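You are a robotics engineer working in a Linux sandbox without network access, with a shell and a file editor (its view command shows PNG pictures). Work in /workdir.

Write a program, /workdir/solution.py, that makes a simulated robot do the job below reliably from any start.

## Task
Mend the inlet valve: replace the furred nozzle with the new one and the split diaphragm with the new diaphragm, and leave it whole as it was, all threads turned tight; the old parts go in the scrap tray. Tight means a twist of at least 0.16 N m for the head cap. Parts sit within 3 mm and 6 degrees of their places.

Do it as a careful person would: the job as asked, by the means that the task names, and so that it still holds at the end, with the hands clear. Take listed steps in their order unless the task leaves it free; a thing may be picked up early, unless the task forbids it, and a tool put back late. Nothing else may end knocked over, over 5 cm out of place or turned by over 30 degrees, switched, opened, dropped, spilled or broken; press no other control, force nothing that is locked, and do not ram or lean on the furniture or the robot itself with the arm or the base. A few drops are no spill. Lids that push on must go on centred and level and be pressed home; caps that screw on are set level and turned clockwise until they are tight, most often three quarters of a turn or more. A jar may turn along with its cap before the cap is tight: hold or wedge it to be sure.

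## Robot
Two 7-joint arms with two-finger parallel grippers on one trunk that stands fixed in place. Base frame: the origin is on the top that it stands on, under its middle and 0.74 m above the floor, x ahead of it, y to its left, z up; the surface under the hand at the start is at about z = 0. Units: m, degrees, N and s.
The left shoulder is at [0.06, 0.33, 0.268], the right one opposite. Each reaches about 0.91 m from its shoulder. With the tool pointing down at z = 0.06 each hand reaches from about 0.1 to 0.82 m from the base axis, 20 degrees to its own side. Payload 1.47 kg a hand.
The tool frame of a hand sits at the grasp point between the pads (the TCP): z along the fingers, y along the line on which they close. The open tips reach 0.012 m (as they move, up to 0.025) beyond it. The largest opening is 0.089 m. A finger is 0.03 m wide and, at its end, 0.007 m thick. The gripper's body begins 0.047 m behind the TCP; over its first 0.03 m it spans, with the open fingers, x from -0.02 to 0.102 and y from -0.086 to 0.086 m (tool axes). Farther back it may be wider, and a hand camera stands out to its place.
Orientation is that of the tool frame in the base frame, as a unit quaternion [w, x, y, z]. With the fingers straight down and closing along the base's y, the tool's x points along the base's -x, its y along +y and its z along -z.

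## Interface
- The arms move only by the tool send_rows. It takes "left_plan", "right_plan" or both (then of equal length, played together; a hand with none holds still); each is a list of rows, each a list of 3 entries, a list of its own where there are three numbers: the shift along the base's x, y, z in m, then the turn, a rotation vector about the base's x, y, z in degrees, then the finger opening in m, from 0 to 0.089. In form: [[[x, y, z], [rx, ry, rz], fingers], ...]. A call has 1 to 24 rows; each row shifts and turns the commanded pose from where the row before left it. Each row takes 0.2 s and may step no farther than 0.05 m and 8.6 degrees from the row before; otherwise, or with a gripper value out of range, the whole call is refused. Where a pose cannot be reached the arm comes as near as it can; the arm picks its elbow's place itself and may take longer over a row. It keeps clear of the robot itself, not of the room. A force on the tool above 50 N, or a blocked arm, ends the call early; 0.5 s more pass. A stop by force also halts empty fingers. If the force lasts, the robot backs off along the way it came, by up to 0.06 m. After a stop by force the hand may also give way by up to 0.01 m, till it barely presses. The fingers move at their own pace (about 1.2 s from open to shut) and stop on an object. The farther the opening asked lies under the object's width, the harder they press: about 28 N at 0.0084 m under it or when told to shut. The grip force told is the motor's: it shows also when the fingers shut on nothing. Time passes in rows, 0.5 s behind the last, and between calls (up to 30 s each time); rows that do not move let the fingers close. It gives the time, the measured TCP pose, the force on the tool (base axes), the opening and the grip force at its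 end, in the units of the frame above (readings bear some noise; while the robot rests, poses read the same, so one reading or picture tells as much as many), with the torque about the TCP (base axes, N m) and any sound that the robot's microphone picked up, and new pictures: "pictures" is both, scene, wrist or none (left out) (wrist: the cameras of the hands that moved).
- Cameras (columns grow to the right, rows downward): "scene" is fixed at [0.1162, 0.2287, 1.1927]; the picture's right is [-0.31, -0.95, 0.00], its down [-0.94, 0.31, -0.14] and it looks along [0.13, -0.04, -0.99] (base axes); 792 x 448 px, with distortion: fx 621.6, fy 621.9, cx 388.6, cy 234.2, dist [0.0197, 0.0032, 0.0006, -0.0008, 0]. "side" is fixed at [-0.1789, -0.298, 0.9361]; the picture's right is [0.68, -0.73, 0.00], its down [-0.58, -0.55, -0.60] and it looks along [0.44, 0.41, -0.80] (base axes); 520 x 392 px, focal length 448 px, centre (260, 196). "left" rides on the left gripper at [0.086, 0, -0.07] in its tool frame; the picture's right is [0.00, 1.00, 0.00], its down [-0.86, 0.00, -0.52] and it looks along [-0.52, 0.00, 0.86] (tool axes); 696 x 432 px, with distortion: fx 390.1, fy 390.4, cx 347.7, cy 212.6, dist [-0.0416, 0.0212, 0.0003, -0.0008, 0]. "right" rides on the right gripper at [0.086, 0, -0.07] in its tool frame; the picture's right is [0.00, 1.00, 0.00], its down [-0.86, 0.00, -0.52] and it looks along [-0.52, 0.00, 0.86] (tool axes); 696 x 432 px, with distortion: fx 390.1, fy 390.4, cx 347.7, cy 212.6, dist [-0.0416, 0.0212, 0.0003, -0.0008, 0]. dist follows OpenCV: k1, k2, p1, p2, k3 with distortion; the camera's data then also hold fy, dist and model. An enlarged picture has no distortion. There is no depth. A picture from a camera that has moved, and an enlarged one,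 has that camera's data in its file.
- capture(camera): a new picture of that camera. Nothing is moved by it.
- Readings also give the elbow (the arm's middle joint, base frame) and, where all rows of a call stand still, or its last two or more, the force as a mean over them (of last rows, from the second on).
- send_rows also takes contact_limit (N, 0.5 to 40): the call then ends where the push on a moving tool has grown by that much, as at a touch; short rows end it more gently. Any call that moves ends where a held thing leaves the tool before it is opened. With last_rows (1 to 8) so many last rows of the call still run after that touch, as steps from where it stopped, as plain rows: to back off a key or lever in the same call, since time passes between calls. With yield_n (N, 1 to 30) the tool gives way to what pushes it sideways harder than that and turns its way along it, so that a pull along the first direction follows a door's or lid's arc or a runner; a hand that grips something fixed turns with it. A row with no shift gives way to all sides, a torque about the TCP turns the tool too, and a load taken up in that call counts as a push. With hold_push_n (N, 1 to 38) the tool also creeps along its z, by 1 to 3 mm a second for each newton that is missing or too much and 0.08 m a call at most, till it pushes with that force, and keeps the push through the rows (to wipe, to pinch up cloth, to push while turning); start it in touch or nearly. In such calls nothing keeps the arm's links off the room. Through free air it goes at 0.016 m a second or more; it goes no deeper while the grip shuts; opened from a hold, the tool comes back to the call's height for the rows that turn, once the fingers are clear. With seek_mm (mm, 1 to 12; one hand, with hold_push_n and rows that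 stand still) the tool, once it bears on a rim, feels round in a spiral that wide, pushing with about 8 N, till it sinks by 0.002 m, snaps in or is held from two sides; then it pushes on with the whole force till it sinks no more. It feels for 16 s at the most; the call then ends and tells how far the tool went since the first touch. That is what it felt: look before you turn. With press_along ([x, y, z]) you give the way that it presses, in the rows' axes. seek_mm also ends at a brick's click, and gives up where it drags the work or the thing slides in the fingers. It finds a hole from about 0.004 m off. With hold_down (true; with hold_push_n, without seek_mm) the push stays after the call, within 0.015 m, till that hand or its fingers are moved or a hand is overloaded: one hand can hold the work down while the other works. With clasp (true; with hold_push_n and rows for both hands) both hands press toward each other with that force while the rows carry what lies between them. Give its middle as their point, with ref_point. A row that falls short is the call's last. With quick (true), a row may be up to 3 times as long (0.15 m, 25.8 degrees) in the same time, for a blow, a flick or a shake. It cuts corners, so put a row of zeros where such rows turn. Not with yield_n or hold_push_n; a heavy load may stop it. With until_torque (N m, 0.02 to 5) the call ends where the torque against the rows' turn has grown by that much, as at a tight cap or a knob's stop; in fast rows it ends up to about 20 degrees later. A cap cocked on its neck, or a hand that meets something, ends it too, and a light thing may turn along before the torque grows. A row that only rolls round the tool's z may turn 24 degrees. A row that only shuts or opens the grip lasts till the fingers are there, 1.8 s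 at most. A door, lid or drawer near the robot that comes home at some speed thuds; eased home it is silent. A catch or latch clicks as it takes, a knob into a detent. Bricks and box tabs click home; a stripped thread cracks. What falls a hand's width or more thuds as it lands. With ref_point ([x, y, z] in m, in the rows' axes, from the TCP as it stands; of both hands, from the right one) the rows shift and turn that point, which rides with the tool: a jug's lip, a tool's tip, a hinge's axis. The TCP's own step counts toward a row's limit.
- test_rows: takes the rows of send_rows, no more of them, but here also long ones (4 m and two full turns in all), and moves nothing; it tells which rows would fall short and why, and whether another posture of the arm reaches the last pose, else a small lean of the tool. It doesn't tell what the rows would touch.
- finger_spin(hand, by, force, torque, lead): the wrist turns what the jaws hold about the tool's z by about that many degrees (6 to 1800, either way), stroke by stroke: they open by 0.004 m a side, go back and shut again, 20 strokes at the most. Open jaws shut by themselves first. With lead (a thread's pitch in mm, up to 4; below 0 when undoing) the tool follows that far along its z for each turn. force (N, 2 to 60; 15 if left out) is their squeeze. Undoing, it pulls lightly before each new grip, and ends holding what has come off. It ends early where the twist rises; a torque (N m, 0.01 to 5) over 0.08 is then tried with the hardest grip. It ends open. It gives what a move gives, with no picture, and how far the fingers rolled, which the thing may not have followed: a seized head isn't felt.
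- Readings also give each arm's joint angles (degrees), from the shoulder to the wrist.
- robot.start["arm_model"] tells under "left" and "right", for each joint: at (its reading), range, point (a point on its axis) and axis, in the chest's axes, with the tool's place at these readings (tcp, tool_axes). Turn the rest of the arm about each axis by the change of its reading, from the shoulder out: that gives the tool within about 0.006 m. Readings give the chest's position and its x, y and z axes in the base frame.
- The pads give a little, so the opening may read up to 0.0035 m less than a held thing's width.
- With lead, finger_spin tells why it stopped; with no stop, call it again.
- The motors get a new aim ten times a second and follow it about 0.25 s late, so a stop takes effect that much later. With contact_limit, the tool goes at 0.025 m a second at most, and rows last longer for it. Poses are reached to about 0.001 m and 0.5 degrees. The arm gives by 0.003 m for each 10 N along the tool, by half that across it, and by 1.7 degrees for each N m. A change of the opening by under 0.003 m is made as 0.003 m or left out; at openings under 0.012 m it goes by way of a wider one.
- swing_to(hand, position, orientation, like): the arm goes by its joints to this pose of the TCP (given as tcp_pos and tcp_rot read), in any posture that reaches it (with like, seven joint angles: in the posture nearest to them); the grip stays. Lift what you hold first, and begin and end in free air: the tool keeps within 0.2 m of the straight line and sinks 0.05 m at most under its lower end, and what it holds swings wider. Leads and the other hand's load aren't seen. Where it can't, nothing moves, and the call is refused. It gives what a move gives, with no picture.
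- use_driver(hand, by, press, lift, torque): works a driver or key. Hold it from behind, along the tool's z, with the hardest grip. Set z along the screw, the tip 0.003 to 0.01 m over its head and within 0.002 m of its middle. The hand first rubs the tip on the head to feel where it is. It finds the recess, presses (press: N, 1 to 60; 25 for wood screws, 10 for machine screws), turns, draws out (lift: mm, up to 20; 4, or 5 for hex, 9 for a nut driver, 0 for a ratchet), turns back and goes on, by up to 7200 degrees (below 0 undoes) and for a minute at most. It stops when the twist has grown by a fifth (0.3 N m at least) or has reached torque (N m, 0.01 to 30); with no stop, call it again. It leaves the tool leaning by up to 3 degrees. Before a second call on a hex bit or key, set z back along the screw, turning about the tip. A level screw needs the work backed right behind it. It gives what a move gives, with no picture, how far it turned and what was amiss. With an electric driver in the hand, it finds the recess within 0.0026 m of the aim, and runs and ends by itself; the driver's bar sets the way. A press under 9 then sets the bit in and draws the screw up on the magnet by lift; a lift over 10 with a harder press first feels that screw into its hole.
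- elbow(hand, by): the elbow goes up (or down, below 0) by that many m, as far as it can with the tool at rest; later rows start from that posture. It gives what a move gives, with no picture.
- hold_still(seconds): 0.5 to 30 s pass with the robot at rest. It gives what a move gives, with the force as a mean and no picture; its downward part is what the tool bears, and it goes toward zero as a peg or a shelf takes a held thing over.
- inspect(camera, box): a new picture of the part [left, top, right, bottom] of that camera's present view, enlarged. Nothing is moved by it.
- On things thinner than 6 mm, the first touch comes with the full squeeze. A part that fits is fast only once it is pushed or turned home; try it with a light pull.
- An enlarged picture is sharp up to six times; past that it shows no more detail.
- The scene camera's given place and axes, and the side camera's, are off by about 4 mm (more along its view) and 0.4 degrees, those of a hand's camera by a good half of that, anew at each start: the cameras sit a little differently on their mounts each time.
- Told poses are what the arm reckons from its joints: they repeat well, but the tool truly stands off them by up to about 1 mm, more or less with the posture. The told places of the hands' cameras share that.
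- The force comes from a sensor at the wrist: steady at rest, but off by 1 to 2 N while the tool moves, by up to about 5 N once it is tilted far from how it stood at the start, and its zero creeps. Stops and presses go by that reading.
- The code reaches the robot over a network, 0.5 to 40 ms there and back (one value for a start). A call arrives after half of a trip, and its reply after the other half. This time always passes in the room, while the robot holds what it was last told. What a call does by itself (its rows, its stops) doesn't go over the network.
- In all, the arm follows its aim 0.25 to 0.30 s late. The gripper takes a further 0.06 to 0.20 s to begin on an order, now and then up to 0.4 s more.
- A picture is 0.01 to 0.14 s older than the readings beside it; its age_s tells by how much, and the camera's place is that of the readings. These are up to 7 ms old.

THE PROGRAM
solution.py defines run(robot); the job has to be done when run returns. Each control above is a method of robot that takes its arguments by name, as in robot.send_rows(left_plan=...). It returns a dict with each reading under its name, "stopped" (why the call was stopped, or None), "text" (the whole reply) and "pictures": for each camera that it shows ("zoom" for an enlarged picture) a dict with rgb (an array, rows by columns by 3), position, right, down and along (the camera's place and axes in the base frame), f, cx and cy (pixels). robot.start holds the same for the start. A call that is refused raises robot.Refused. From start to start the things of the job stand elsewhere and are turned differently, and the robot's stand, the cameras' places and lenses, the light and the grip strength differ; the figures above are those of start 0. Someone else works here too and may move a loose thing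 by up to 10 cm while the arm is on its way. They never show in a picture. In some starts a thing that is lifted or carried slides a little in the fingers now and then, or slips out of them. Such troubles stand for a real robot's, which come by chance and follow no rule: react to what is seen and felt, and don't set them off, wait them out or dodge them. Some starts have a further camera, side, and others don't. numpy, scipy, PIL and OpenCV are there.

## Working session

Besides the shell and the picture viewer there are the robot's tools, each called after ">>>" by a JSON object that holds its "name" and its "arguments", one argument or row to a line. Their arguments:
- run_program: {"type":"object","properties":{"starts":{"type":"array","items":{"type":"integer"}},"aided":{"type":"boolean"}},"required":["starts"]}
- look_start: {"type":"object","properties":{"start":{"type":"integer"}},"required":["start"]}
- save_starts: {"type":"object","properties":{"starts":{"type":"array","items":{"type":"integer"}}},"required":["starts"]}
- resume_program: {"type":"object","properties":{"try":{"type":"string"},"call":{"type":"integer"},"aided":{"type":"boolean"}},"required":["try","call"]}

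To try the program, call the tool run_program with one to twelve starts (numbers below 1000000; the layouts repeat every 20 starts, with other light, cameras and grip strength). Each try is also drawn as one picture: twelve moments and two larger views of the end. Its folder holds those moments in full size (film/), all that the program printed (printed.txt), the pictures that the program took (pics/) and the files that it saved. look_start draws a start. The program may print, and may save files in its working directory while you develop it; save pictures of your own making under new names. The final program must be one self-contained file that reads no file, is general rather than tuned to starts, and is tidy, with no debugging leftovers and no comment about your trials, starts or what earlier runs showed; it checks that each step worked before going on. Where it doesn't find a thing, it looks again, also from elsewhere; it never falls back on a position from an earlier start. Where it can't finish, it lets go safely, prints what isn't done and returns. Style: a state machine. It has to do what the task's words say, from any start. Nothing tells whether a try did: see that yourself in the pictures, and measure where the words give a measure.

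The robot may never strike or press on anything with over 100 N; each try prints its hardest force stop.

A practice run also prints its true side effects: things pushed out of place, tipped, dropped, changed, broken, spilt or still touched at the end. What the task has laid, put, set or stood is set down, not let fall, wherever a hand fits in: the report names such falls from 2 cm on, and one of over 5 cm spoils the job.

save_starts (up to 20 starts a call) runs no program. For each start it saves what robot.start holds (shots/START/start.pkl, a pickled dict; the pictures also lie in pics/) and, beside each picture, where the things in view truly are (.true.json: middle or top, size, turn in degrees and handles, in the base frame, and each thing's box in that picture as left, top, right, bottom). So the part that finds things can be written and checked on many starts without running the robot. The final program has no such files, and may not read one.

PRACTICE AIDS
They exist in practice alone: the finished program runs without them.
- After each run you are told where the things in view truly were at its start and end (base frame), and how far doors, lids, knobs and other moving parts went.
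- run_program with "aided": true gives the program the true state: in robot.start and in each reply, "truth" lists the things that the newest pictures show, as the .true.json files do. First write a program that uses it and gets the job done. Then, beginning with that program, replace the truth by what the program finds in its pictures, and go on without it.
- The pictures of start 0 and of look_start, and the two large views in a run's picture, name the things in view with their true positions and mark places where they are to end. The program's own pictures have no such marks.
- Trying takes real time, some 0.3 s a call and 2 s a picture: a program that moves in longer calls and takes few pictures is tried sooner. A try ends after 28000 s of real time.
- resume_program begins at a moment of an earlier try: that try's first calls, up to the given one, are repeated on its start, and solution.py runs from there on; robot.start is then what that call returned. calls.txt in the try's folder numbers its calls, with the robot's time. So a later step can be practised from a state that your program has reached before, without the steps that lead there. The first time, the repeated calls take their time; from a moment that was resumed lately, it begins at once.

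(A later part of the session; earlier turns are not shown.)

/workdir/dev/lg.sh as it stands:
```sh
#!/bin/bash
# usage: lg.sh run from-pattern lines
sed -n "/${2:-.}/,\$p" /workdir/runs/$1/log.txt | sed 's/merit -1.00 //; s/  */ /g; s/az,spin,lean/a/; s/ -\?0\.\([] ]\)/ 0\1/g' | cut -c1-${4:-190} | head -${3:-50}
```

```bash
cd /workdir; dev/lg.sh 019_start40 "FIT new nozzle" 75 175 | grep -v "last fit"
```

```text
 432.9 c260 60s == FIT new nozzle
 432.9 c260 63s choose new nozzle left p=[487.9 208.6 40.1] a=[-16. -74. 14. 4.] hold [ 1. 0 27.3] pitch 15
 450.4 c267 64s sight_loose new nozzle #53 sup 0.91 share 1.00 merit 0.91 moved [-0.3 0.9 0 0. 0 0. ] err [-0.4 -0.4 -0.5] tilt 0/0 yaw 0.0|0/-126.0
 455.3 c270 64s closed new nozzle w=15.7 F=[ 0 -0.8 -0.3]
 456.4 c271 64s place left p=[332.1 171.2 153.1] a=[-30. -30. 7. 13.]
 458.2 c273 64s STOP stopped in row 6 (left hand): the held thing left the tool; the commanded pose is now the measured one
 458.2 c273 64s SOUND heard thud
 458.2 c273 64s PRINT Could not fit the new nozzle: the new nozzle slipped out of the fingers.
 458.2 c273 64s == FIND new nozzle
 462.6 c277 64s examine new nozzle [477.7 195.7 8. ]
 471.8 c285 67s examined new nozzle True #59 sup 0.39 share 1.00 merit 0.39 moved [-1. -2.8 -2.7 17.1 0.9 0 ] err [-0.2 -1.1 0 ] tilt 89/90 yaw -123.8|-116/154.0
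 471.8 c285 67s == FIT new nozzle
 471.8 c285 67s choose new nozzle None
 471.8 c285 68s choose new nozzle None
 471.8 c285 69s choose new nozzle left p=[471.4 184.6 28.7] a=[-19. -96. -1. 0] hold [-13. 0 20.4] pitch 90
 481.3 c289 69s sight_loose new nozzle #60 sup 0.89 share 1.00 merit 0.89 moved [ 0.4 0.7 0 0. 0 -0.2] err [ 0.1 -0.4 0 ] tilt 89/90 yaw -124.0|-116/154.0
 486.2 c292 69s closed new nozzle w=15.7 F=[ 0.1 -0.2 0.3]
 487.3 c293 70s place left p=[208.5 613.2 28.4] a=[62. -2. 0 -0.]
 496.4 c298 70s sight_load new nozzle #61 sup 0.83 share 1.00 moved [-0.2 0 0.4 0 0.3 0 ] err [0.5 0 0.2] tilt 90/91 yaw 170.8|60/-37.0 
 500.8 c300 70s feel True left [-0.2 0.2 4.6] F [ 0.1 -0.3 0.3] left p=[208.3 613.4 29. ] a=[62. -2. 0 0.]
 504.7 c304 70s sight_loose new nozzle #62 sup 0.85 share 1.00 merit 0.85 moved [-0.2 -0.4 0 0. 0 -0.2] err [ 0.8 -0.4 0 ] tilt 90/90 yaw 59.8|60/-30.0
 504.7 c304 71s choose new nozzle None
 504.7 c304 71s choose new nozzle None
 504.7 c304 72s choose new nozzle left p=[203.8 605. 26.9] a=[62. -3. 0 0.] hold [-4. 0 18.9] pitch 90
 508.2 c308 72s sight_loose new nozzle #63 sup 0.82 share 1.00 merit 0.82 moved [-0. 0.2 0 0. 0 -0. ] err [ 0.8 -0.3 0 ] tilt 90/90 yaw 59.7|60/-30.0
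 513.1 c311 72s closed new nozzle w=15.7 F=[ 0.2 -0.2 0.1]
 514.2 c312 72s place left p=[204. 605.5 26.9] a=[62. -2. 0 -0.]
 516.2 c316 72s sight_load new nozzle #64 sup 0.75 share 0.92 moved [-0.1 0.1 -0.2 0 1.2 0 ] err [0.2 0.1 0.1] tilt 90/90 yaw -31.6|60/-30.0 
 520.8 c318 72s feel True left [ 0.2 -0.3 3.9] F [-0.2 -0.1 0.6] left p=[204.2 605.2 26.8] a=[62. -2. 0 0.]
 524.6 c322 72s sight_loose new nozzle #65 sup 0.84 share 1.00 merit 0.84 moved [ 0.4 -0.4 0 0. 0 -0. ] err [0.4 0.6 0 ] tilt 90/90 yaw 60.0|60/-30.0
 524.6 c322 73s choose new nozzle None
 524.6 c322 74s choose new nozzle None
 524.6 c322 75s choose new nozzle left p=[204.4 605. 26.9] a=[62. -2. 0 0.] hold [-4. 0 18.9] pitch 90
 529.4 c326 75s sight_loose new nozzle #66 sup 0.83 share 1.00 merit 0.83 moved [-0. 0 0. 0 0. 0] err [0.4 0.6 0 ] tilt 90/90 yaw 60.0|60/-30.0
 534.3 c329 75s closed new nozzle w=15.7 F=[-0.2 -0.1 0.4]
 535.4 c330 75s place left p=[204. 605.5 26.9] a=[62. -2. 0 0.]
 537.4 c334 75s sight_load new nozzle #67 sup 0.76 share 0.98 moved [-0.2 -0.1 -0.1 0 1.4 0 ] err [ 0.9 -0.3 -0.3] tilt 90/90 yaw 63.6|60/-28.0 
 542.0 c336 75s feel True left [-0.3 0.5 3.7] F [-0.1 -0.1 0.6] left p=[203.7 606. 26.6] a=[62. -2. 0 -0.]
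 545.9 c340 76s sight_loose new nozzle #68 sup 0.84 share 1.00 merit 0.84 moved [-0.1 0.5 0 0. 0 0.6] err [0.9 0.5 0 ] tilt 90/90 yaw 60.6|61/-29.0
 545.9 c340 76s PRINT Could not fit the new nozzle: no grip suits the new nozzle as it lies.
 545.9 c340 76s == FIND new nozzle
 549.1 c344 76s examine new nozzle [202.5 603.9 8. ]
 556.2 c352 80s examined new nozzle True #74 sup 0.35 share 1.00 merit 0.35 moved [ 0.8 2.3 -4.1 4.2 1.9 0 ] err [ 0.9 1.3 -0.1] tilt 89/90 yaw 126.5|61/-29.0
 556.2 c352 80s == FIT new nozzle
 556.2 c352 80s choose new nozzle None
 556.2 c352 81s choose new nozzle None
 556.2 c352 82s choose new nozzle left p=[203.7 606.5 26.9] a=[62. -2. 0 -1.] hold [-4. 0 18.9] pitch 90
 567.3 c356 83s sight_loose new nozzle #75 sup 0.89 share 1.00 merit 0.89 moved [ 0.1 -0.6 0 0. 0 -0.3] err [ 1. 0.7 -0.1] tilt 89/90 yaw 126.2|61/-29.0
 572.2 c359 83s closed new nozzle w=15.7 F=[-0.2 -0.4 0.3]
 573.4 c360 83s place left p=[203.4 605.8 26.9] a=[62. -2. -2. 0]
 575.3 c364 83s sight_load new nozzle #76 sup 0.73 share 0.91 moved [-0.3 0.2 -0.1 0 1.1 0 ] err [0.9 0.5 0.2] tilt 90/90 yaw -52.2|60/-33.0 
 579.9 c366 83s feel True left [-0.4 -0.1 4.2] F [ 0 -0.3 0.8] left p=[203. 605.7 27.1] a=[63. -3. -2. 0]
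 583.8 c370 83s sight_loose new nozzle #77 sup 0.85 share 1.00 merit 0.85 moved [ 0.5 -0.6 0 0. 0 -1.3] err [0.5 0.4 0 ] tilt 90/90 yaw 58.7|59/-31.0
 583.8 c370 84s choose new nozzle None
 583.8 c370 84s choose new nozzle None
 583.8 c370 85s choose new nozzle left p=[204.5 604.8 26.9] a=[62. -4. 0 0.] hold [-4. 0 18.9] pitch 90
 587.7 c374 85s sight_loose new nozzle #78 sup 0.84 share 1.00 merit 0.84 moved [-0. -0.4 0 0. 0 0. ] err [ 0.4 0 0. ] tilt 90/90 yaw 58.7|59/-31.0
 592.6 c377 85s closed new nozzle w=15.7 F=[ 0.1 -0.1 0.1]
 593.8 c378 86s place left p=[204. 605.5 26.9] a=[62. -2. 0 0.]
 595.7 c382 86s sight_load new nozzle #79 sup 0.78 share 0.98 moved [-0.1 -0.1 -0.4 0 1.5 0 ] err [ 0.7 -0.3 -0.5] tilt 90/90 yaw -152.8|60/-30.0 
 600.3 c384 86s feel True left [ 0.7 -0.3 3.2] F [0.2 0.2 1.2] left p=[204.7 605.2 26.1] a=[62. -2. 0 0.]
 604.1 c388 86s sight_loose new nozzle #80 sup 0.84 share 1.00 merit 0.84 moved [ 0.7 -0.2 0 0. 0 -0.2] err [ 0.7 -0.2 0 ] tilt 90/90 yaw 59.8|60/-30.0
 604.1 c388 87s choose new nozzle None
 604.1 c388 88s choose new nozzle None
 604.1 c388 89s choose new nozzle left p=[204.7 605.3 26.9] a=[62. -2. 0 0.] hold [-4. 0 18.9] pitch 90
 609.2 c392 89s sight_loose new nozzle #81 sup 0.82 share 1.00 merit 0.82 moved [0.1 0.2 0 0. 0 0.1] err [0.9 0 0. ] tilt 90/90 yaw 59.9|60/-30.0
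 614.0 c395 89s closed new nozzle w=15.7 F=[-0.1 0 0.1]
 615.2 c396 89s place left p=[204. 605.5 26.9] a=[62. -2. 0 -0.]
 617.1 c400 89s sight_load new nozzle #82 sup 0.82 share 1.00 moved [-0.1 0 0.2 0 1.2 0 ] err [0.8 0.5 0.1] tilt 90/90 yaw -19.9|60/-30.0 
 621.7 c402 89s feel True left [-0.3 -0.1 3.9] F [-0.1 0.1 0.5] left p=[203.7 605.4 26.8] a=[62. -2. 0 -0.]
 625.6 c406 90s sight_loose new nozzle #83 sup 0.84 share 1.00 merit 0.84 moved [-0.1 -0.1 0 0. 0 -0.1] err [ 0.9 -0.1 0 ] tilt 90/90 yaw 59.9|60/-30.0
 625.6 c406 90s PRINT Could not fit the new nozzle: no grip suits the new nozzle as it lies.
```

```bash
cd /workdir; dev/lg.sh 019_start48 "SCRAP furred" 32 200 | grep -v "last fit"; echo; dev/lg.sh 019_start49 "FIT new nozzle" 26 200 | grep -v "last fit"
```

```text
 387.6 c245 46s == SCRAP furred nozzle
 387.6 c245 48s choose furred nozzle right p=[181.1 -24.3 156.8] a=[68. -8. 4. 30.] hold [14. 0 26.9] pitch 30
 396.1 c249 48s sight_seat furred nozzle #49 sup 0.59 share 0.97 moved [-0.8 -0.2 0 0. 0 0. ] valve err [-0.3 -0.7] yaw 0.14
 400.9 c252 48s closed furred nozzle w=16.0 F=[-0.2 0.4 -0.3]
 402.7 c253 48s place right p=[ 209.9 -313.8 47.8] a=[ 6. -6. 3. 30.]
 405.4 c255 48s STOP stopped in row 11 (right hand): the held thing left the tool; the commanded pose is now the measured one
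 405.4 c255 48s SOUND heard thud
 405.4 c255 48s PRINT Could not put the furred nozzle in the scrap tray: the furred nozzle slipped out of the fingers.
 405.4 c255 48s == FIND furred nozzle
 408.1 c259 48s examine furred nozzle [ 358.2 -175.5 8. ]
 415.7 c267 52s examined furred nozzle True #55 sup 0.26 share 1.00 merit 0.20 moved [-1.5 1.1 -2.4 -5.8 -6.5 0 ] err [0.3 0.5 0.3] tilt 91/90 yaw 28.8|-178/-88.0
 415.7 c267 52s == SCRAP furred nozzle
 415.7 c267 54s choose furred nozzle left p=[ 363.3 -173.6 30.3] a=[-59. 61. 14. -8.] hold [-5.1 0 21.4] pitch 75
 440.4 c274 54s sight_loose furred nozzle #56 sup 0.75 share 1.00 merit 0.43 moved [-1.1 -0.5 0 0. 0 0.6] err [-0.8 0 0.3] tilt 91/90 yaw 29.3|-177/-88.0
 445.4 c277 54s closed furred nozzle w=16.0 F=[-0.2 -0.4 1.2]
 446.5 c278 54s place left p=[ 208.7 -313.2 34. ] a=[-77. 2. 0 -15.]
 446.5 c279 54s SHORT left hand would fall short row 10, 11, 12 (row 10: the arm would meet the other arm; short by 0.011 m and 4.0 degrees; no clear posture reaches the last pose from here; it does w
 446.5 c279 54s cannot left p=[ 208.7 -313.2 69. ] a=[-77. 2. 0 -15.]
 446.5 c279 54s PRINT Could not put the furred nozzle in the scrap tray: the left hand cannot reach its goal.
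 446.5 c279 54s == PUT_ASIDE furred nozzle
 446.5 c279 54s PRINT Could not put the furred nozzle aside: the furred nozzle cannot be put in its place as it is held.
 446.5 c279 54s == PUT_ASIDE furred nozzle
 446.5 c279 54s PRINT Could not put the furred nozzle aside: the furred nozzle cannot be put in its place as it is held.
 446.5 c279 54s == PUT_ASIDE furred nozzle
 446.5 c279 55s PRINT Could not put the furred nozzle aside: the furred nozzle cannot be put in its place as it is held.
 446.5 c279 55s == PUT_ASIDE furred nozzle

 413.6 c265 52s == FIT new nozzle
 413.6 c265 53s choose new nozzle right p=[117.9 0.8 37.8] a=[ 80. -50. 12. 10.] hold [-8. 0 27.3] pitch 15
 424.6 c270 54s sight_loose new nozzle #54 sup 0.94 share 1.00 merit 0.94 moved [-1.7 -0.6 0 0. 0 -0. ] err [-1.6 -1.1 -0.5] tilt 0/0 yaw 134.7|0/78.0
 429.4 c273 54s closed new nozzle w=16.1 F=[ 0 -0.3 0.4]
 430.6 c274 54s PRINT Could not fit the new nozzle: the new nozzle cannot be put in its place as it is held.
 430.6 c274 54s == FIT new nozzle
 430.6 c274 54s PRINT Could not fit the new nozzle: the new nozzle cannot be put in its place as it is held.
 430.6 c274 54s == PUT_ASIDE new nozzle
 430.6 c274 54s place right p=[359.4 -17.6 37.8] a=[46. -1. 0 15.]
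 436.5 c278 55s sight_load new nozzle #55 sup 0.83 share 1.00 moved [-0. 0.1 -0.3 0 -0.5 0 ] err [-1.5 -2. -0.4] tilt 0/0 yaw 150.3|91/94.0 
 441.2 c280 55s feel True left [-0.4 0.4 3.8] F [0. 0 0.5] right p=[359. -17.2 37.6] a=[46. -1. 0 15.]
 444.9 c284 55s sight_loose new nozzle #56 sup 0.91 share 1.00 merit 0.91 moved [ 0.7 0.5 0 0. 0 -0. ] err [-0.3 -1.5 -0.5] tilt 0/0 yaw 150.0|0/94.0
 444.9 c284 55s == FIT new nozzle
 444.9 c284 56s choose new nozzle right p=[349.7 -27.5 39.4] a=[46. -1. 0 0.] hold [ 0 0. 25.9] pitch 0
 448.4 c288 56s sight_loose new nozzle #57 sup 0.92 share 1.00 merit 0.92 moved [ 0.2 0.6 0 0. 0 -0. ] err [-0.1 -0.9 -0.5] tilt 0/0 yaw 150.0|0/94.0
 453.2 c291 56s closed new nozzle w=16.1 F=[ 0 0.2 -0.1]
 454.4 c292 56s place right p=[229.9 -25.9 152.4] a=[61. -1. 0 -0.]
 458.2 c296 57s sight_seat new nozzle #58 sup 0.68 share 1.00 moved [0.3 0.4 0 0. 0 0. ] valve err [ 0.2 -0.5] yaw 0.08
 458.2 c297 57s sight_load new nozzle #59 sup 0.82 share 1.00 moved [-0.1 0 -0.4 0 -0.9 0 ] err [ 0.2 -1.2 0.4] tilt 0/1 yaw 165.0|-112/109.0 
 464.6 c299 57s feel True left [ 0.3 -0.2 3.4] F [-0.1 0 0.3] right p=[230.4 -25.7 152.8] a=[61. -1. 0 -0.]
 468.6 c303 57s seated new nozzle True #60 sup 0.93 merit 0.93 host 0.66/0.78 off [ 0.2 -0.1] [ 0.2 -0.6] err [ 0.3 -1.1 -0.5] tilt 0/0 yaw 0.1|0/109.0
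 468.6 c303 57s == FIT seat ring
 468.6 c303 58s choose seat ring right p=[ 475.2 -448.3 30.4] a=[-16. 1. 0 0.] hold [ 0 0. 19.4] pitch 0
 477.1 c308 58s sight_loose seat ring #62 sup 0.86 share 1.00 merit 0.86 moved [-0.1 -0.1 0 0. 0 -0. ] err [-0.9 -0.5 0 ] tilt 0/0 yaw -75.0|0/-165.0
```

```bash
cd /workdir; dev/lg.sh 019_start33 "FIT float" 62 185 | grep -v "last fit\|closed"
```

```text
 777.9 c483 87s == FIT float arm
 777.9 c483 87s choose float arm right p=[ 356. -189.1 43.3] a=[25. 20. 0 0.] hold [49. 0 6.2] pitch 0
 792.4 c490 88s sight_loose float arm #81 sup 0.95 share 0.70 merit 0.95 moved [ 0.1 -0.1 0 0. 0 -0.1] err [-0.3 -0.5 0.1] tilt 0/0 yaw -135.1|0/-135.0
 798.2 c494 88s place right p=[230.2 -21.3 153.3] a=[61. 29. 0 -0.]
 802.8 c498 88s sight_seat float arm #82 sup 0.85 share 0.33 moved [ 0.5 -0.9 0 0. 0 0. ] valve err [ 0.6 -0.3] yaw 0.04
 802.8 c499 88s sight_load float arm #83 sup 0.92 share 0.57 moved [ 0.2 -0.1 -0.1 0 -0.8 0 ] err [-0. -1.4 0.2] tilt 0/0 yaw -90.1|120/-90.0 
 807.5 c501 88s feel True left [ 0 -0. 17.5] F [ 0.4 0.1 -0.1] right p=[230.8 -22.3 167.8] a=[61. 29. 0 -0.]
 808.5 c503 88s sight_load float arm #84 sup 0.86 share 0.57 moved [ 0.2 -0.1 -0.3 0 -0.7 0 ] err [-0. -1. 0.2] tilt 0/0 yaw -90.1|-74/-90.0 
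 811.7 c504 88s seek [230.3 -21.3 157.4] F [ 0.1 -0.4 1.4] 
 815.4 c508 88s seated float arm True SUSPECT #85 sup 0.86 merit 0.86 host 0.65/0.34 off [ 0.1 -3.8] [-0.1 -3.2] err [ 0.3 -10.5 -1.9] tilt 0/1 yaw -89.6|0/-90.0
 815.4 c508 88s PRINT Could not fit the float arm: the float arm does not sit right.
 815.4 c508 88s == PUT_ASIDE float arm
 815.4 c508 89s choose float arm right p=[230.7 -25.5 153.3] a=[61. 30. 0 0.] hold [49. 0 6.2] pitch 0
 818.2 c512 89s sight_seat float arm #87 sup 0.81 share 0.59 moved [-0.3 0.7 0 0. 0 0. ] valve err [0.4 0.4] yaw 0.04
 824.8 c516 89s place right p=[ 356.4 -188.6 43.3] a=[26. 19. 0 -0.]
 828.9 c520 90s sight_load float arm #88 sup 0.88 share 0.56 moved [ 0 -0.2 -2.4 0 0.7 0 ] err [-5.9 -6.2 -2.3] tilt 0/1 yaw -135.0|-124/-135.0 
 833.4 c522 90s feel True left [0.5 0.4 4.2] F [0. 0.3 1.1] right p=[ 356.9 -188.2 43.5] a=[26. 19. 0 -0.]
 837.1 c526 90s sight_loose float arm #89 sup 0.84 share 0.72 merit 0.84 moved [-0.6 -0.3 0 0. 0 -0. ] err [-7.6 -7.3 0.1] tilt 0/0 yaw -135.0|0/-135.0
 837.1 c526 90s == FIT float arm
 837.1 c526 90s choose float arm right p=[ 355.7 -189. 43.3] a=[26. 19. 0 0.] hold [49. 0 6.2] pitch 0
 839.4 c530 90s sight_loose float arm #90 sup 0.84 share 0.70 merit 0.84 moved [-0.3 -0.2 0 0. 0 0.1] err [-8. -7.5 0.1] tilt 0/0 yaw -134.9|0/-135.0
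 845.2 c534 90s place right p=[230.5 -21.6 153.3] a=[61. 29. 0 -0.]
 853.4 c542 90s sight_seat float arm #91 sup 0.75 share 0.88 moved [-0.3 0 0. 0 0. 0 ] valve err [0.1 0.3] yaw 0.04
 853.4 c543 90s sight_load float arm #92 sup 0.89 share 0.57 moved [ 0 0.1 -1.1 0 0.4 0 ] err [ 0.1 -10.8 0.6] tilt 0/0 yaw -90.0|37/-90.0 
 863.4 c548 90s feel True left [0.1 0.2 4.7] F [ 0.4 -0.1 1.1] right p=[230.3 -21.4 155. ] a=[61. 29. 0 -1.]
 867.1 c552 91s seated float arm True #93 sup 0.87 merit 0.87 host 0.66/0.28 off [0.3 0.6] [0.2 0.4] err [ 0.3 -10.2 -2.9] tilt 0/1 yaw -90.0|0/-90.0
 867.1 c552 91s == FIT pivot pin
 867.1 c552 92s choose pivot pin left p=[366. -2.2 26.9] a=[-47. -43. 0 0.] hold [26. 0 20.5] pitch 90
 885.3 c559 93s sight_loose pivot pin #95 sup 0.94 share 1.00 merit 0.94 moved [ 0.2 -0.1 0 0. 0 0.1] err [ 0.3 0.7 -0.6] tilt 90/90 yaw -89.8|-90/180.0
 891.3 c563 93s place left p=[200.6 65.3 197.5] a=[-62. 62. 0 0.]
 896.8 c567 93s sight_seat pivot pin #96 sup 0.66 share 0.27 moved [-2. -0.7 0 0. 0 0. ] valve err [-1.9 -0.4] yaw 0.04
 896.8 c568 93s sight_load pivot pin #97 sup 0.91 share 1.00 moved [ 0 0.1 -1.4 0 1.8 0 ] err [ 0.4 0.1 -0.3] tilt 90/90 yaw -70.5|0/-90.0 
 903.3 c570 93s feel True left [-21.8 0 0. ] F [-1. 0.9 -0.7] left p=[179.8 64.6 197.5] a=[-66. 66. 0 -0.]
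 904.4 c572 93s sight_load pivot pin #98 sup 0.92 share 0.82 moved [-0.1 0.1 -1.3 0 2.7 0 ] err [-0.2 -0.4 0 ] tilt 90/90 yaw -70.5|0/-90.0 
 921.6 c573 93s seek [184.7 63.7 196.9] F [-6.9 -0.8 -2. ] 
 938.4 c574 93s seek [188.5 61.7 199.2] F [-9.7 1.1 0 ] 
 955.1 c575 93s seek [192.8 60.6 201.3] F [-6.4 -1.8 -4.4] 
 971.8 c576 93s seek [199.6 56.5 205.6] F [-5.6 4.9 0.5] 
 973.4 c577 93s SOUND heard thud
 977.8 c582 94s seated pivot pin False #99 sup 0.20 merit 0.00 host 0.65/0.82 off [1.1 3.2] [2.5 3.8] err [ 86.1 2.6 170. ] tilt 90/90 yaw 0.5|0/-92.0
 977.8 c582 94s == FIND pivot pin
 981.5 c586 94s seated pivot pin False #101 sup 0.13 merit 0.00 host 0.85/0.63 off [ 0.7 -0.9] [2.1 0.4] err [ 85.8 -1. 170. ] tilt 90/90 yaw -0.0|-0/-92.0
 981.5 c586 94s examine pivot pin [225.3 61.9 185.4]
 988.4 c594 97s examined pivot pin False #108 sup 0.27 share 0.88 merit 0.10 moved [ 0.2 1.2 1.6 -2.5 2.2 0 ] err [ 84.3 -4.1 178.4] tilt 91/90 yaw 93.2|0/-92.0
1010.6 c610 98s calibrate left #109 sup 0.90 share 0.94 moved [ 0.3 0 -0.3 0 -0. 0 ] [ 5.2 -16.2]
1030.5 c624 99s calibrate right #110 sup 0.90 share 0.94 moved [ 0.1 0 -0.1 0 0. 0 ] [ 6.2 -16. ]
1030.5 c624 99s examine pivot pin [135. 65.7 6.4]
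1055.0 c636 102s examined pivot pin True #116 sup 0.85 share 1.00 merit 0.85 moved [ -1. 1.4 -0.1 -13.2 -2.3 0 ] err [ 0.4 -0.5 -0.6] tilt 90/90 yaw -1.8|-2/-92.0
1055.0 c636 102s == FIT pivot pin
1055.0 c636 102s choose pivot pin None
1055.0 c636 103s choose pivot pin left p=[139.4 65.5 26.9] a=[ -73. -109. 0 -0.] hold [-2. 0 20.5] pitch 90
1061.2 c640 104s sight_loose pivot pin #117 sup 0.91 share 1.00 merit 0.91 moved [1.1 0.1 0 0. 0 0.1] err [ 1.6 -0.4 -0.6] tilt 90/90 yaw -1.7|-2/-92.0
1067.2 c644 104s place left p=[370.5 -29.9 26.9] a=[-49. -26. 0 -0.]
1075.1 c649 104s sight_load pivot pin #118 sup 0.90 share 1.00 moved [ 0.1 0 -0.5 0 1.1 0 ] err [-0. 1.6 -0.9] tilt 90/90 yaw -90.3|105/16.0 
1079.9 c651 104s feel True left [0.2 0.1 3.4] F [ 0.7 1.1 -0.2] left p=[370.7 -29.8 26.3] a=[-49. -26. 0 -0.]
1083.5 c655 104s sight_loose pivot pin #119 sup 0.91 share 1.00 merit 0.91 moved [ 0.1 -0.4 0 0. 0 0.3] err [0.1 1.6 0.4] tilt 90/90 yaw 105.3|105/15.0
```

```bash
cd /workdir; ls; ls src dev runs | head -150; wc -l src/*.py
```

```text
dev
pics
runs
shots
solution.py
src
start0
dev:
base.py
e1.py
e2.py
e3.py
e4.py
e5.py
e6.py
e7.py
e8.py
e9.py
f1.py
inj1.py
last.sh
lg.sh
lib.py
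m2.py
meas.py
mk.sh
mont.py
sub.py
t1.py
t10.py
t11.py
t12.py
t13.py
t14.py
t15.py
t16.py
t17.py
t18.py
t19.py
t2.py
t20.py
t21.py
t22.py
t23.py
t24.py
t25.py
t26.py
t27.py
t28.py
t29.py
t3.py
t30.py
t31.py
t32.py
t4.py
t5.py
t6.py
t7.py
t8.py
t9.py
tail.py
v.py

runs:
002_start0
003_start0
004_start0
005_start0
006_start0
007_start0
008_start0
009_start0
010_start1
010_start12
010_start15
010_start18
010_start22
010_start3
010_start5
010_start7
011_start0
011_start1
011_start2
011_start3
011_start4
011_start5
011_start6
011_start7
011_start8
011_start9
012_start10
012_start11
012_start12
012_start13
012_start14
012_start15
012_start16
012_start17
012_start18
012_start19
013_start15
014_start15
014_start4
015_start15
015_start4
016_start24
016_start25
017_start24
017_start25
018_start20
018_start21
018_start22
018_start23
018_start26
018_start27
018_start28
018_start29
018_start31
018_start37
018_start38
018_start39
019_start30
019_start32
019_start33
019_start34
019_start35
019_start36
019_start40
019_start42
019_start47
019_start48
019_start49
019_start59

src:
p1_geometry.py
p2_models.py
p3_vision.py
p4_arm.py
p5_plan.py
p6_bench.py
p7_job.py
  278 src/p1_geometry.py
  181 src/p2_models.py
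  294 src/p3_vision.py
  234 src/p4_arm.py
  191 src/p5_plan.py
  281 src/p6_bench.py
  446 src/p7_job.py
 1905 total
```

```bash
cd /workdir; cat src/p1*.py src/p2*.py
```

```text
"""Mend the inlet valve: strip it, scrap the old nozzle and diaphragm, and build it up with the new ones.

The hand cameras are calibrated on the fingers. Every thing is found by its colour and then measured by
fitting the edges of its shape. Grips and paths are chosen for clearance. A state machine runs the steps,
checks each one and repeats it where it did not work.
"""
import copy
import itertools
from collections import Counter
from contextlib import contextmanager, suppress
from enum import Enum
from functools import cached_property, lru_cache
from typing import NamedTuple

import cv2
import numpy as np
from scipy import ndimage
from scipy.spatial.transform import Rotation

MM = 0.001
X, Y, Z = np.eye(3)


class Trouble(Exception):
    """A step did not work; it may be tried again."""


class Misfit(Trouble):
    """A part did not go home, which may be the fault of the part before it."""


# ---------------------------------------------------------------------------------------------- poses

def shift(x=0.0, y=0.0, z=0.0):
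    pose = np.eye(4)
    pose[:3, 3] = x, y, z
    return pose


def turn(axis, degrees=1.0):
    """A turn about the origin, by the rotation vector axis * degrees."""
    pose = np.eye(4)
    pose[:3, :3] = cv2.Rodrigues(np.radians(np.asarray(axis, float) * degrees))[0]
    return pose


def inverse(pose):
    return np.linalg.inv(pose)


def apply(pose, points):
    return np.asarray(points) @ pose[:3, :3].T + pose[:3, 3]


def raised(pose, height):
    return shift(z=height) @ pose


def backed(pose, distance):
    """A tool's pose, drawn back along its fingers."""
    return pose @ shift(z=-distance)


def unit(vectors):
    vectors = np.asarray(vectors, float)
    return vectors / np.maximum(np.linalg.norm(vectors, axis=-1, keepdims=True), 1e-12)


def length(vector):
    return float(np.linalg.norm(vector))


def heading(vector):
    return float(np.degrees(np.arctan2(vector[1], vector[0])))


def wrapped(degrees):
    return (degrees + 180.0) % 360.0 - 180.0


def angle(a, b):
    return float(np.degrees(np.arccos(np.clip(unit(a) @ unit(b), -1.0, 1.0))))


def turn_between(start, end):
    """The rotation vector, in degrees and base axes, from one pose to another."""
    return Rotation.from_matrix(end[:3, :3] @ start[:3, :3].T).as_rotvec(degrees=True)


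def aligning(a, b):
    """The shortest turn that takes direction a to direction b."""
    axis = np.cross(a, b)
    if length(axis) < 1e-9:
        axis = np.cross(a, X if abs(a[0]) < 0.9 else Y)
    return turn(unit(axis), angle(a, b))


def placed(position, rotation):
    pose = rotation.copy()
    pose[:3, 3] = position
    return pose


def stepped(pose, step, spin):
    """The pose after a shift and a turn about its own origin, both in base axes."""
    return placed(pose[:3, 3] + step, turn(spin) @ pose)


def apart(a, b):
    return length(a[:3, 3] - b[:3, 3])


def line(start, end, step, degrees=8.0):
    """Evenly spaced poses after start, up to end."""
    way, spin = end[:3, 3] - start[:3, 3], turn_between(start, end)
    count = int(max(length(way) / step, length(spin) / degrees)) + 1
    return [stepped(start, way * k / count, spin * k / count) for k in range(1, count + 1)]


# --------------------------------------------------------------------------------------------- solids

class Solid:
    """A simple solid, centred in its own frame. Its sizes are given in mm and kept in m."""

    def __init__(self, middle, half, frame, drawn):
        self.half = np.abs(half) * MM
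        self.frame = (np.eye(4) if frame is None else frame) @ shift(*(np.asarray(middle) * MM))
        self.drawn = drawn

    def hides(self, points, eye):
        """Which of the points lie behind this solid, seen from the eye."""
        ray = eye - points
        ray[np.abs(ray) < 1e-9] = 1e-9
        a, b = (-self.half - points) / ray, (self.half - points) / ray
        enter = np.maximum(np.minimum(a, b).max(1), 0.0)
        leave = np.minimum(np.maximum(a, b).min(1), 1.0)
        hidden = leave > enter
        if hidden.any():
            along = enter[hidden, None] + (leave - enter)[hidden, None] * np.linspace(0.03, 0.97, 14)
            probes = points[hidden, None] + along[..., None] * ray[hidden, None]
            hidden[hidden] = (self.distance(probes) < -0.12 * MM).any(1)
        return hidden


class Box(Solid):
    """A box between the given limits, rounded by bevel. drawn names the axes along which it shows edges."""

    def __init__(self, x, y, z, bevel=0.0, frame=None, drawn="x y z"):
        limits = np.array([x, y, z], float)
        super().__init__(limits.mean(1), (limits[:, 1] - limits[:, 0]) / 2, frame, drawn)
        self.bevel = bevel * MM

    def distance(self, points):
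        out = np.abs(points) - (self.half - self.bevel)
        return np.linalg.norm(np.maximum(out, 0.0), axis=-1) + np.minimum(out.max(-1), 0.0) - self.bevel

    def hull(self):
        signs = np.array(list(itertools.product((-1, 1), repeat=3)))
        if not self.bevel:
            return signs * self.half
        return np.vstack([signs * (self.half - self.bevel * (1 - axis)) for axis in np.eye(3)])

    def skin(self, step):
        ticks = [np.linspace(-h, h, int(np.ceil(2 * h / step)) + 1) for h in self.half]
        grid = np.stack(np.meshgrid(*ticks), -1).reshape(-1, 3)
        grid = grid[(np.abs(grid) > self.half - 1e-9).any(1)]
        core = np.clip(grid, self.bevel - self.half, self.half - self.bevel)
        return core + unit(grid - core) * self.bevel

    def edges(self, eye, step):
        """Points and tangents of the lines that may show as edges from the eye."""
        core = self.half - self.bevel
        for k, signs in itertools.product(range(3), itertools.product((-1, 1), repeat=2)):
            across = [(k + 1) % 3, (k + 2) % 3]
            facing = np.array(signs) * eye[across] > self.half[across]
            if "xyz"[k] not in self.drawn or not facing.any() or (facing.all() and self.bevel > 1.2 * MM):
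                continue
            corner, outward = np.zeros(3), np.zeros(3)
            corner[across], outward[across] = signs * core[across], signs
            normal = unit(outward if facing.all() else np.cross(np.eye(3)[k], eye - corner))
            along = np.linspace(-0.9, 0.9, int(2 * core[k] / step) + 2) * core[k]
            points = corner + normal * np.sign(normal @ outward) * self.bevel + np.outer(along, np.eye(3)[k])
            yield points, np.tile(np.eye(3)[k], (len(points), 1))


class Round(Solid):
    """A cylinder, cone or tube about z. Radius and bore are numbers, or pairs for its foot and its top."""

    def __init__(self, radius, z, bore=0.0, at=(0, 0), frame=None, drawn="foot side top"):
        self.radius, self.bore = np.broadcast_to(radius, 2) * MM, np.broadcast_to(bore, 2) * MM
        widest = np.max(radius)
        super().__init__([*at, np.mean(z)], [widest, widest, (z[1] - z[0]) / 2], frame, drawn)

    def distance(self, points):
        reach, z = np.hypot(points[..., 0], points[..., 1]), points[..., 2]
        ends = (-self.half[2], self.half[2])
        side = reach - np.interp(z, ends, self.radius)
        if self.bore.any():
            side = np.maximum(side, np.interp(z, ends, self.bore) - reach)
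        end = np.abs(z) - self.half[2]
        return np.hypot(np.maximum(side, 0.0), np.maximum(end, 0.0)) + np.minimum(np.maximum(side, end), 0.0)

    @staticmethod
    def circle(radius, z, count):
        a = np.arange(count) * 2 * np.pi / count
        return np.stack([radius * np.cos(a), radius * np.sin(a), np.full(count, z)], 1)

    def hull(self):
        return np.vstack([self.circle(r, s * self.half[2], 20) for r, s in zip(self.radius, (-1, 1))])

    def skin(self, step):
        height = self.half[2]
        levels = np.linspace(-height, height, int(np.ceil(2 * height / step)) + 1)
        rings = [(np.interp(z, (-height, height), self.radius), z) for z in levels]
        for outer, inner, z in zip(self.radius, self.bore, (-height, height)):
            rings += [(r, z) for r in np.arange(inner, outer - step / 2, step)]
        return np.vstack([self.circle(r, z, int(2 * np.pi * r / step) + 4) for r, z in rings])

    def edges(self, eye, step):
        """Points and tangents of the rims, and of the two lines where the side turns away from the eye."""
        height = self.half[2]
        for outer, inner, z, end in zip(self.radius, self.bore, (-height, height), ("foot", "top")):
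            for radius in (outer, inner):
                if end in self.drawn and radius > 0:
                    points = self.circle(radius, z, int(2 * np.pi * radius / step) + 8)
                    yield points, unit(np.cross(Z, points))
        seen = self.radius.mean() + (self.radius[1] - self.radius[0]) * eye[2] / (2 * height)
        if "side" in self.drawn and abs(seen) < np.hypot(*eye[:2]) and height > step / 2:
            for side in (-1, 1):
                a = np.arctan2(eye[1], eye[0]) + side * np.arccos(seen / np.hypot(*eye[:2]))
                foot, top = (np.array([r * np.cos(a), r * np.sin(a), z])
                             for r, z in zip(self.radius, (-height, height)))
                points = foot + np.outer(np.linspace(0.1, 0.9, int(2 * height / step) + 1), top - foot)
                yield points, np.tile(unit(top - foot), (len(points), 1))


class Shape:
    """A rigid thing made of solids. A scene is a list of (shape, pose) pairs."""

    def __init__(self, *solids):
        self.solids = solids
        self.hulls = [apply(solid.frame, solid.hull()) for solid in solids]
        self.corners = np.vstack(self.hulls)
        self.low, self.high = self.corners.min(0), self.corners.max(0)
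        self.middle, self.size = (self.low + self.high) / 2, self.high - self.low
        self._skins = {}

    def at(self, pose):
        """Its solids, moved by the pose."""
        solids = [copy.copy(solid) for solid in self.solids]
        for solid in solids:
            solid.frame = pose @ solid.frame
        return solids

    def skin(self, step):
        """Points all over the surface."""
        if step not in self._skins:
            self._skins[step] = np.vstack([apply(solid.frame, solid.skin(step)) for solid in self.solids])
        return self._skins[step]

    def edges(self, eye, step):
        points, tangents = [np.empty((0, 3))], [np.empty((0, 3))]
        for solid in self.solids:
            for line, along in solid.edges(apply(inverse(solid.frame), eye), step):
                points.append(apply(solid.frame, line))
                tangents.append(along @ solid.frame[:3, :3].T)
        return np.vstack(points), np.vstack(tangents)


def hidden(points, eye, scene):
    """Which of the points something in the scene hides from the eye."""
    result = np.zeros(len(points), bool)
    for shape, pose in scene:
        for solid in shape.solids:
            back = inverse(pose @ solid.frame)
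            result |= solid.hides(apply(back, points), apply(back, eye))
    return result



# --------------------------------------------------------------------------------------------- models
# The valve's frame lies on the table under the cap's axis, with the float towards -y.
# A loose part's frame lies at its foot, with z along its axis.

FORK = Shape(
    Box((-9.3, 9.3), (-68, -52), (79, 169)),
    Box((-9.4, -4.4), (-68, -52), (169, 184), bevel=0.8),
    Box((4.4, 9.4), (-68, -52), (169, 184), bevel=0.8),
    Box((-9, 9), (-72, -48), (163, 173), drawn=""))
BODY = Shape(
    Round(19.5, (90, 110), drawn=""),
    Round(21, (110, 122), drawn="side top"),
    Round(12.3, (122, 125.5), bore=6.3, drawn="top"))
BASE = Shape(
    Box((-45, 45), (-218, 50), (0, 6)),
    Round(21, (6, 8), drawn="top"),
    Round(19, (8, 24), drawn=""),
    Round(11, (24, 90), drawn="side"),
    Box((-5, 5), (0, 37), (50, 108), drawn=""),
    Box((-4, 4), (-52, 0), (72, 96), drawn=""),
    Round(8, (6, 105), at=(0, -155), drawn="side"),
    Box((-21, 21), (-190, -120), (105, 110)))
NOZZLE = Shape(
    Round(5.6, (0, 12.5), drawn="foot side"),
    Round(8, (12.5, 22.6)),
    Round((8, 3.5), (22.6, 27), bore=1.5, drawn="side top"))
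RING = Shape(
    Round(19.2, (0, 19), bore=13),
    Round(19.5, (19, 22), bore=16.5, drawn="side top"))
DIAPHRAGM = Shape(
    Round(16, (0, 3)),
    Round(6, (3, 13)))
CAP = Shape(
    Round(25.5, (0, 33), drawn="foot"),
    Round((25.5, 23.6), (33, 37.5), drawn="top"),
    Round(11, (37.5, 48.5)),
    Round(3.5, (48.5, 58.5), drawn="foot side"),
    Round((3.5, 2.7), (58.5, 59.2), drawn="top"))
PIN = Shape(
    Round(6.4, (0, 14)),
    Round(2.5, (14, 38.5), drawn="foot side"),
    Round((2.5, 1.2), (38.5, 42), drawn="side top"))
FLOAT = Box((-38.5, 55), (-27, 27), (0, 53), bevel=10)
FLOAT_ARM = Shape(
    FLOAT,
    Box((-153, 19.5), (-4.05, 4.05), (63, 72.8), bevel=0.7),
    Box((-95, -79), (-4.05, 4.05), (60, 74.2), bevel=0.7),
    Box((1, 15), (-3.5, 3.5), (53, 63), drawn=""))
TRAY = Shape(
    Box((-75, 75), (-55, 55), (0, 4), drawn=""),
    *(Box((-75, 75), (side * 52, side * 55), (0, 30), drawn="x") for side in (-1, 1)),
    *(Box((side * 72, side * 75), (-55, 55), (0, 30), drawn="y") for side in (-1, 1)))
BLOCK = Shape(Box((-55, 55), (-30, 30), (0, 18)))
LEAFLET = Shape(
    Box((-210, 210), (-96, 96), (0, 2), drawn="x y"),
    Box((-210, 210), (0, 2), (0, 297), frame=shift(y=-96 * MM) @ turn(X, -27)),
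    Box((-142, 142), (-20, 96), (0, 130), drawn=""))
ROBOT = Shape(
    Round(52, (0, 95)),
    Box((-110, 75), (-26, 26), (90, 112)),
    Box((-28, 15), (-20, 20), (0, 700), frame=shift(z=0.11) @ turn(Y, -12)),
    *(Round(radius, z, at=(60, side * 330)) for side in (-1, 1) for radius, z in ((65, (0, 12)), (52, (12, 330)))))
PALM = Shape(
    Box((-24, 24), (-50, 50), (-75, -47)),
    Box((-38, 38), (-48, 48), (-150, -75)),
    Box((-58, -30), (-25, 25), (-112, -73)),
    Box((68, 104), (-16, 16), (-90, -52)),
    Box((30, 86), (-6, 6), (-125, -75)),
    Round(45, (-290, -150)))


def fingertip(opening):
    """How far the fingertips reach beyond the TCP."""
    return np.interp(opening / MM, (0, 13, 20, 30, 40, 55, 70, 89),
                     (23.8, 25.0, 24.8, 24.6, 23.8, 21.7, 18.3, 11.1)) * MM


@lru_cache(maxsize=None)
def fingers(opening):
    """Both fingers in the tool's frame: pad, backing plate, rib, hinge and links."""
    gap, tip = opening / 2 / MM, fingertip(opening) / MM
    return Shape(*(Box((-half, half), (side * inner, side * outer), z, drawn=drawn)
                   for side in (-1, 1) for half, inner, outer, z, drawn in (
        (15, gap, gap + 2, (tip - 39, tip - 1), "x z"),
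        (16, gap + 2, gap + 7, (tip - 40, tip), "x z"),
        (10, gap + 7, gap + 13, (tip - 40, tip - 11), ""),
        (12, gap + 2, gap + 21, (tip - 55, tip - 35), ""),
        (10, gap + 2, 50 + 0.82 * gap, (-75, tip - 48), ""))))


class Seat(NamedTuple):
    """A part's place in the valve, in the valve's frame."""
    pose: np.ndarray
    depth: float                  # how far the part goes in
    play: float                   # how far from its place it may show
    host: Shape                   # what shows where the seat is
    mouth: tuple                  # the middle of the seat's opening
    way: np.ndarray = Z           # the direction in which the part comes out
    sight: tuple = (0.015, 0.0)   # the tool's x and y at which the mouth shows past the held part
    short: float = 5 * MM         # how far short of its place a touch may come when the part is in
    askew: float = 0.0            # the tilt, in degrees, that shows it to be caught on the rim, if that can happen


NOZZLE_POSE, RING_POSE, DIAPHRAGM_POSE, CAP_POSE = (shift(z=z * MM) for z in (113, 122, 141, 112.4))
FLOAT_POSE = shift(0, -0.147, 0.110) @ turn(Z, -90)
PIN_POSE = shift(-0.0245, -0.06, 0.177) @ turn(Y, 90)
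CAP_TURNS, CAP_LEAD = 4, 2.5 * MM

NOZZLE_SEAT = Seat(NOZZLE_POSE, 12 * MM, 2 * MM, BODY, (0, 0, 0.125))
RING_SEAT = Seat(RING_POSE, 18 * MM, 2 * MM, Shape(*BODY.solids, *NOZZLE.at(NOZZLE_POSE)), (0, 0, 0.125))
DIAPHRAGM_SEAT = Seat(DIAPHRAGM_POSE, 3 * MM, 2.2 * MM, Shape(*RING.at(RING_POSE)), (0, 0, 0.144), askew=3.7)
CAP_SEAT = Seat(raised(CAP_POSE, CAP_TURNS * CAP_LEAD), 32 * MM, 4.5 * MM,
                Shape(*BODY.solids, *RING.at(RING_POSE), *DIAPHRAGM.at(DIAPHRAGM_POSE)), (0, 0, 0.144))
FLOAT_SEAT = Seat(FLOAT_POSE, 14 * MM, 3 * MM, FORK, (0, -0.06, 0.18), sight=(0.06, 0.03))
PIN_SEAT = Seat(PIN_POSE, 27 * MM, 2.5 * MM,
                Shape(*FORK.solids, *FLOAT_ARM.at(FLOAT_POSE)[1:]), (0, -0.06, 0.18), way=-X, short=2 * MM)
TRAY_FLOOR = 4 * MM
STAND = Shape(*BASE.solids, *BODY.solids, *FORK.solids)
WHOLE_VALVE = Shape(*STAND.solids, *CAP.at(CAP_POSE), *FLOAT_ARM.at(FLOAT_POSE), *PIN.at(PIN_POSE))


class Thing:
    """Something on the table, and where it is believed to be.

    colour is that of its patch, which is the whole shape unless given. outline is a solid whose top is
    looked for while the thing stands upright.
    """

    def __init__(self, name, shape, colour, outline=None, patch=None):
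        self.name, self.shape, self.colour, self.outline = name, shape, colour, outline
        self.patch = patch or shape
        self.pose = None
        self.measured = False     # whether the pose is good enough to work by

    @property
    def middle(self):
        return apply(self.pose, self.shape.middle)

    @property
    def radius(self):
        return length(self.shape.size) / 2


class Part(Thing):
    """A loose part of the valve. The fingers close along its y on a width, between two heights; all in mm."""

    def __init__(self, name, shape, colour, seat, width, between, enough, avoid=None, is_round=True, lies=0, **looks):
        super().__init__(name, shape, colour, **looks)
        self.seat, self.is_round, self.avoid, self.lies = seat, is_round, avoid, lies
        self.width, self.between, self.enough = width * MM, np.array(between) * MM, enough * MM
        self.opening, self.squeeze = self.width + 13 * MM, max(self.width - 10 * MM, 3 * MM)
        self.fitted = False       # whether it is in its seat
        self.suspect = False      # whether it has to come out of its seat to be fitted anew

    def alike(self, pose):
        """All poses in which it looks the same as in this one."""
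        if not self.is_round:
            return pose[None]
        axis = pose[:3, 2]
        level = unit(np.cross(Z, axis) if 1 < angle(axis, Z) < 179 else np.cross(axis, X))
        pose = pose.copy()
        pose[:3, :2] = np.column_stack([np.cross(level, axis), level])
        return np.array([pose @ turn(Z, spin) for spin in range(0, 360, 15)])

    def resting(self, tilt):
        """Its pose on the table, with its middle over the origin, when tipped about y by that much."""
        pose = turn(Y, tilt) @ shift(*-self.shape.middle)
        return raised(pose, -apply(pose, self.shape.corners)[:, 2].min())

    def settled(self, pose, levels):
        """The pose made exact where the part seems to rest in its usual way on one of the levels, or None."""
        axis = pose[:3, 2]
        if abs(angle(axis, Z) - self.lies) > 7:
            return None
        middle = apply(pose, self.shape.middle)
        rest = shift(*middle[:2]) @ turn(Z, heading(axis if self.lies else pose[:3, 0])) @ self.resting(self.lies)
        height = middle[2] - apply(rest, self.shape.middle)[2]
        level = min(levels, key=lambda level: abs(level - height))
        return raised(rest, level) if abs(level - height) < 4 * MM else None
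```

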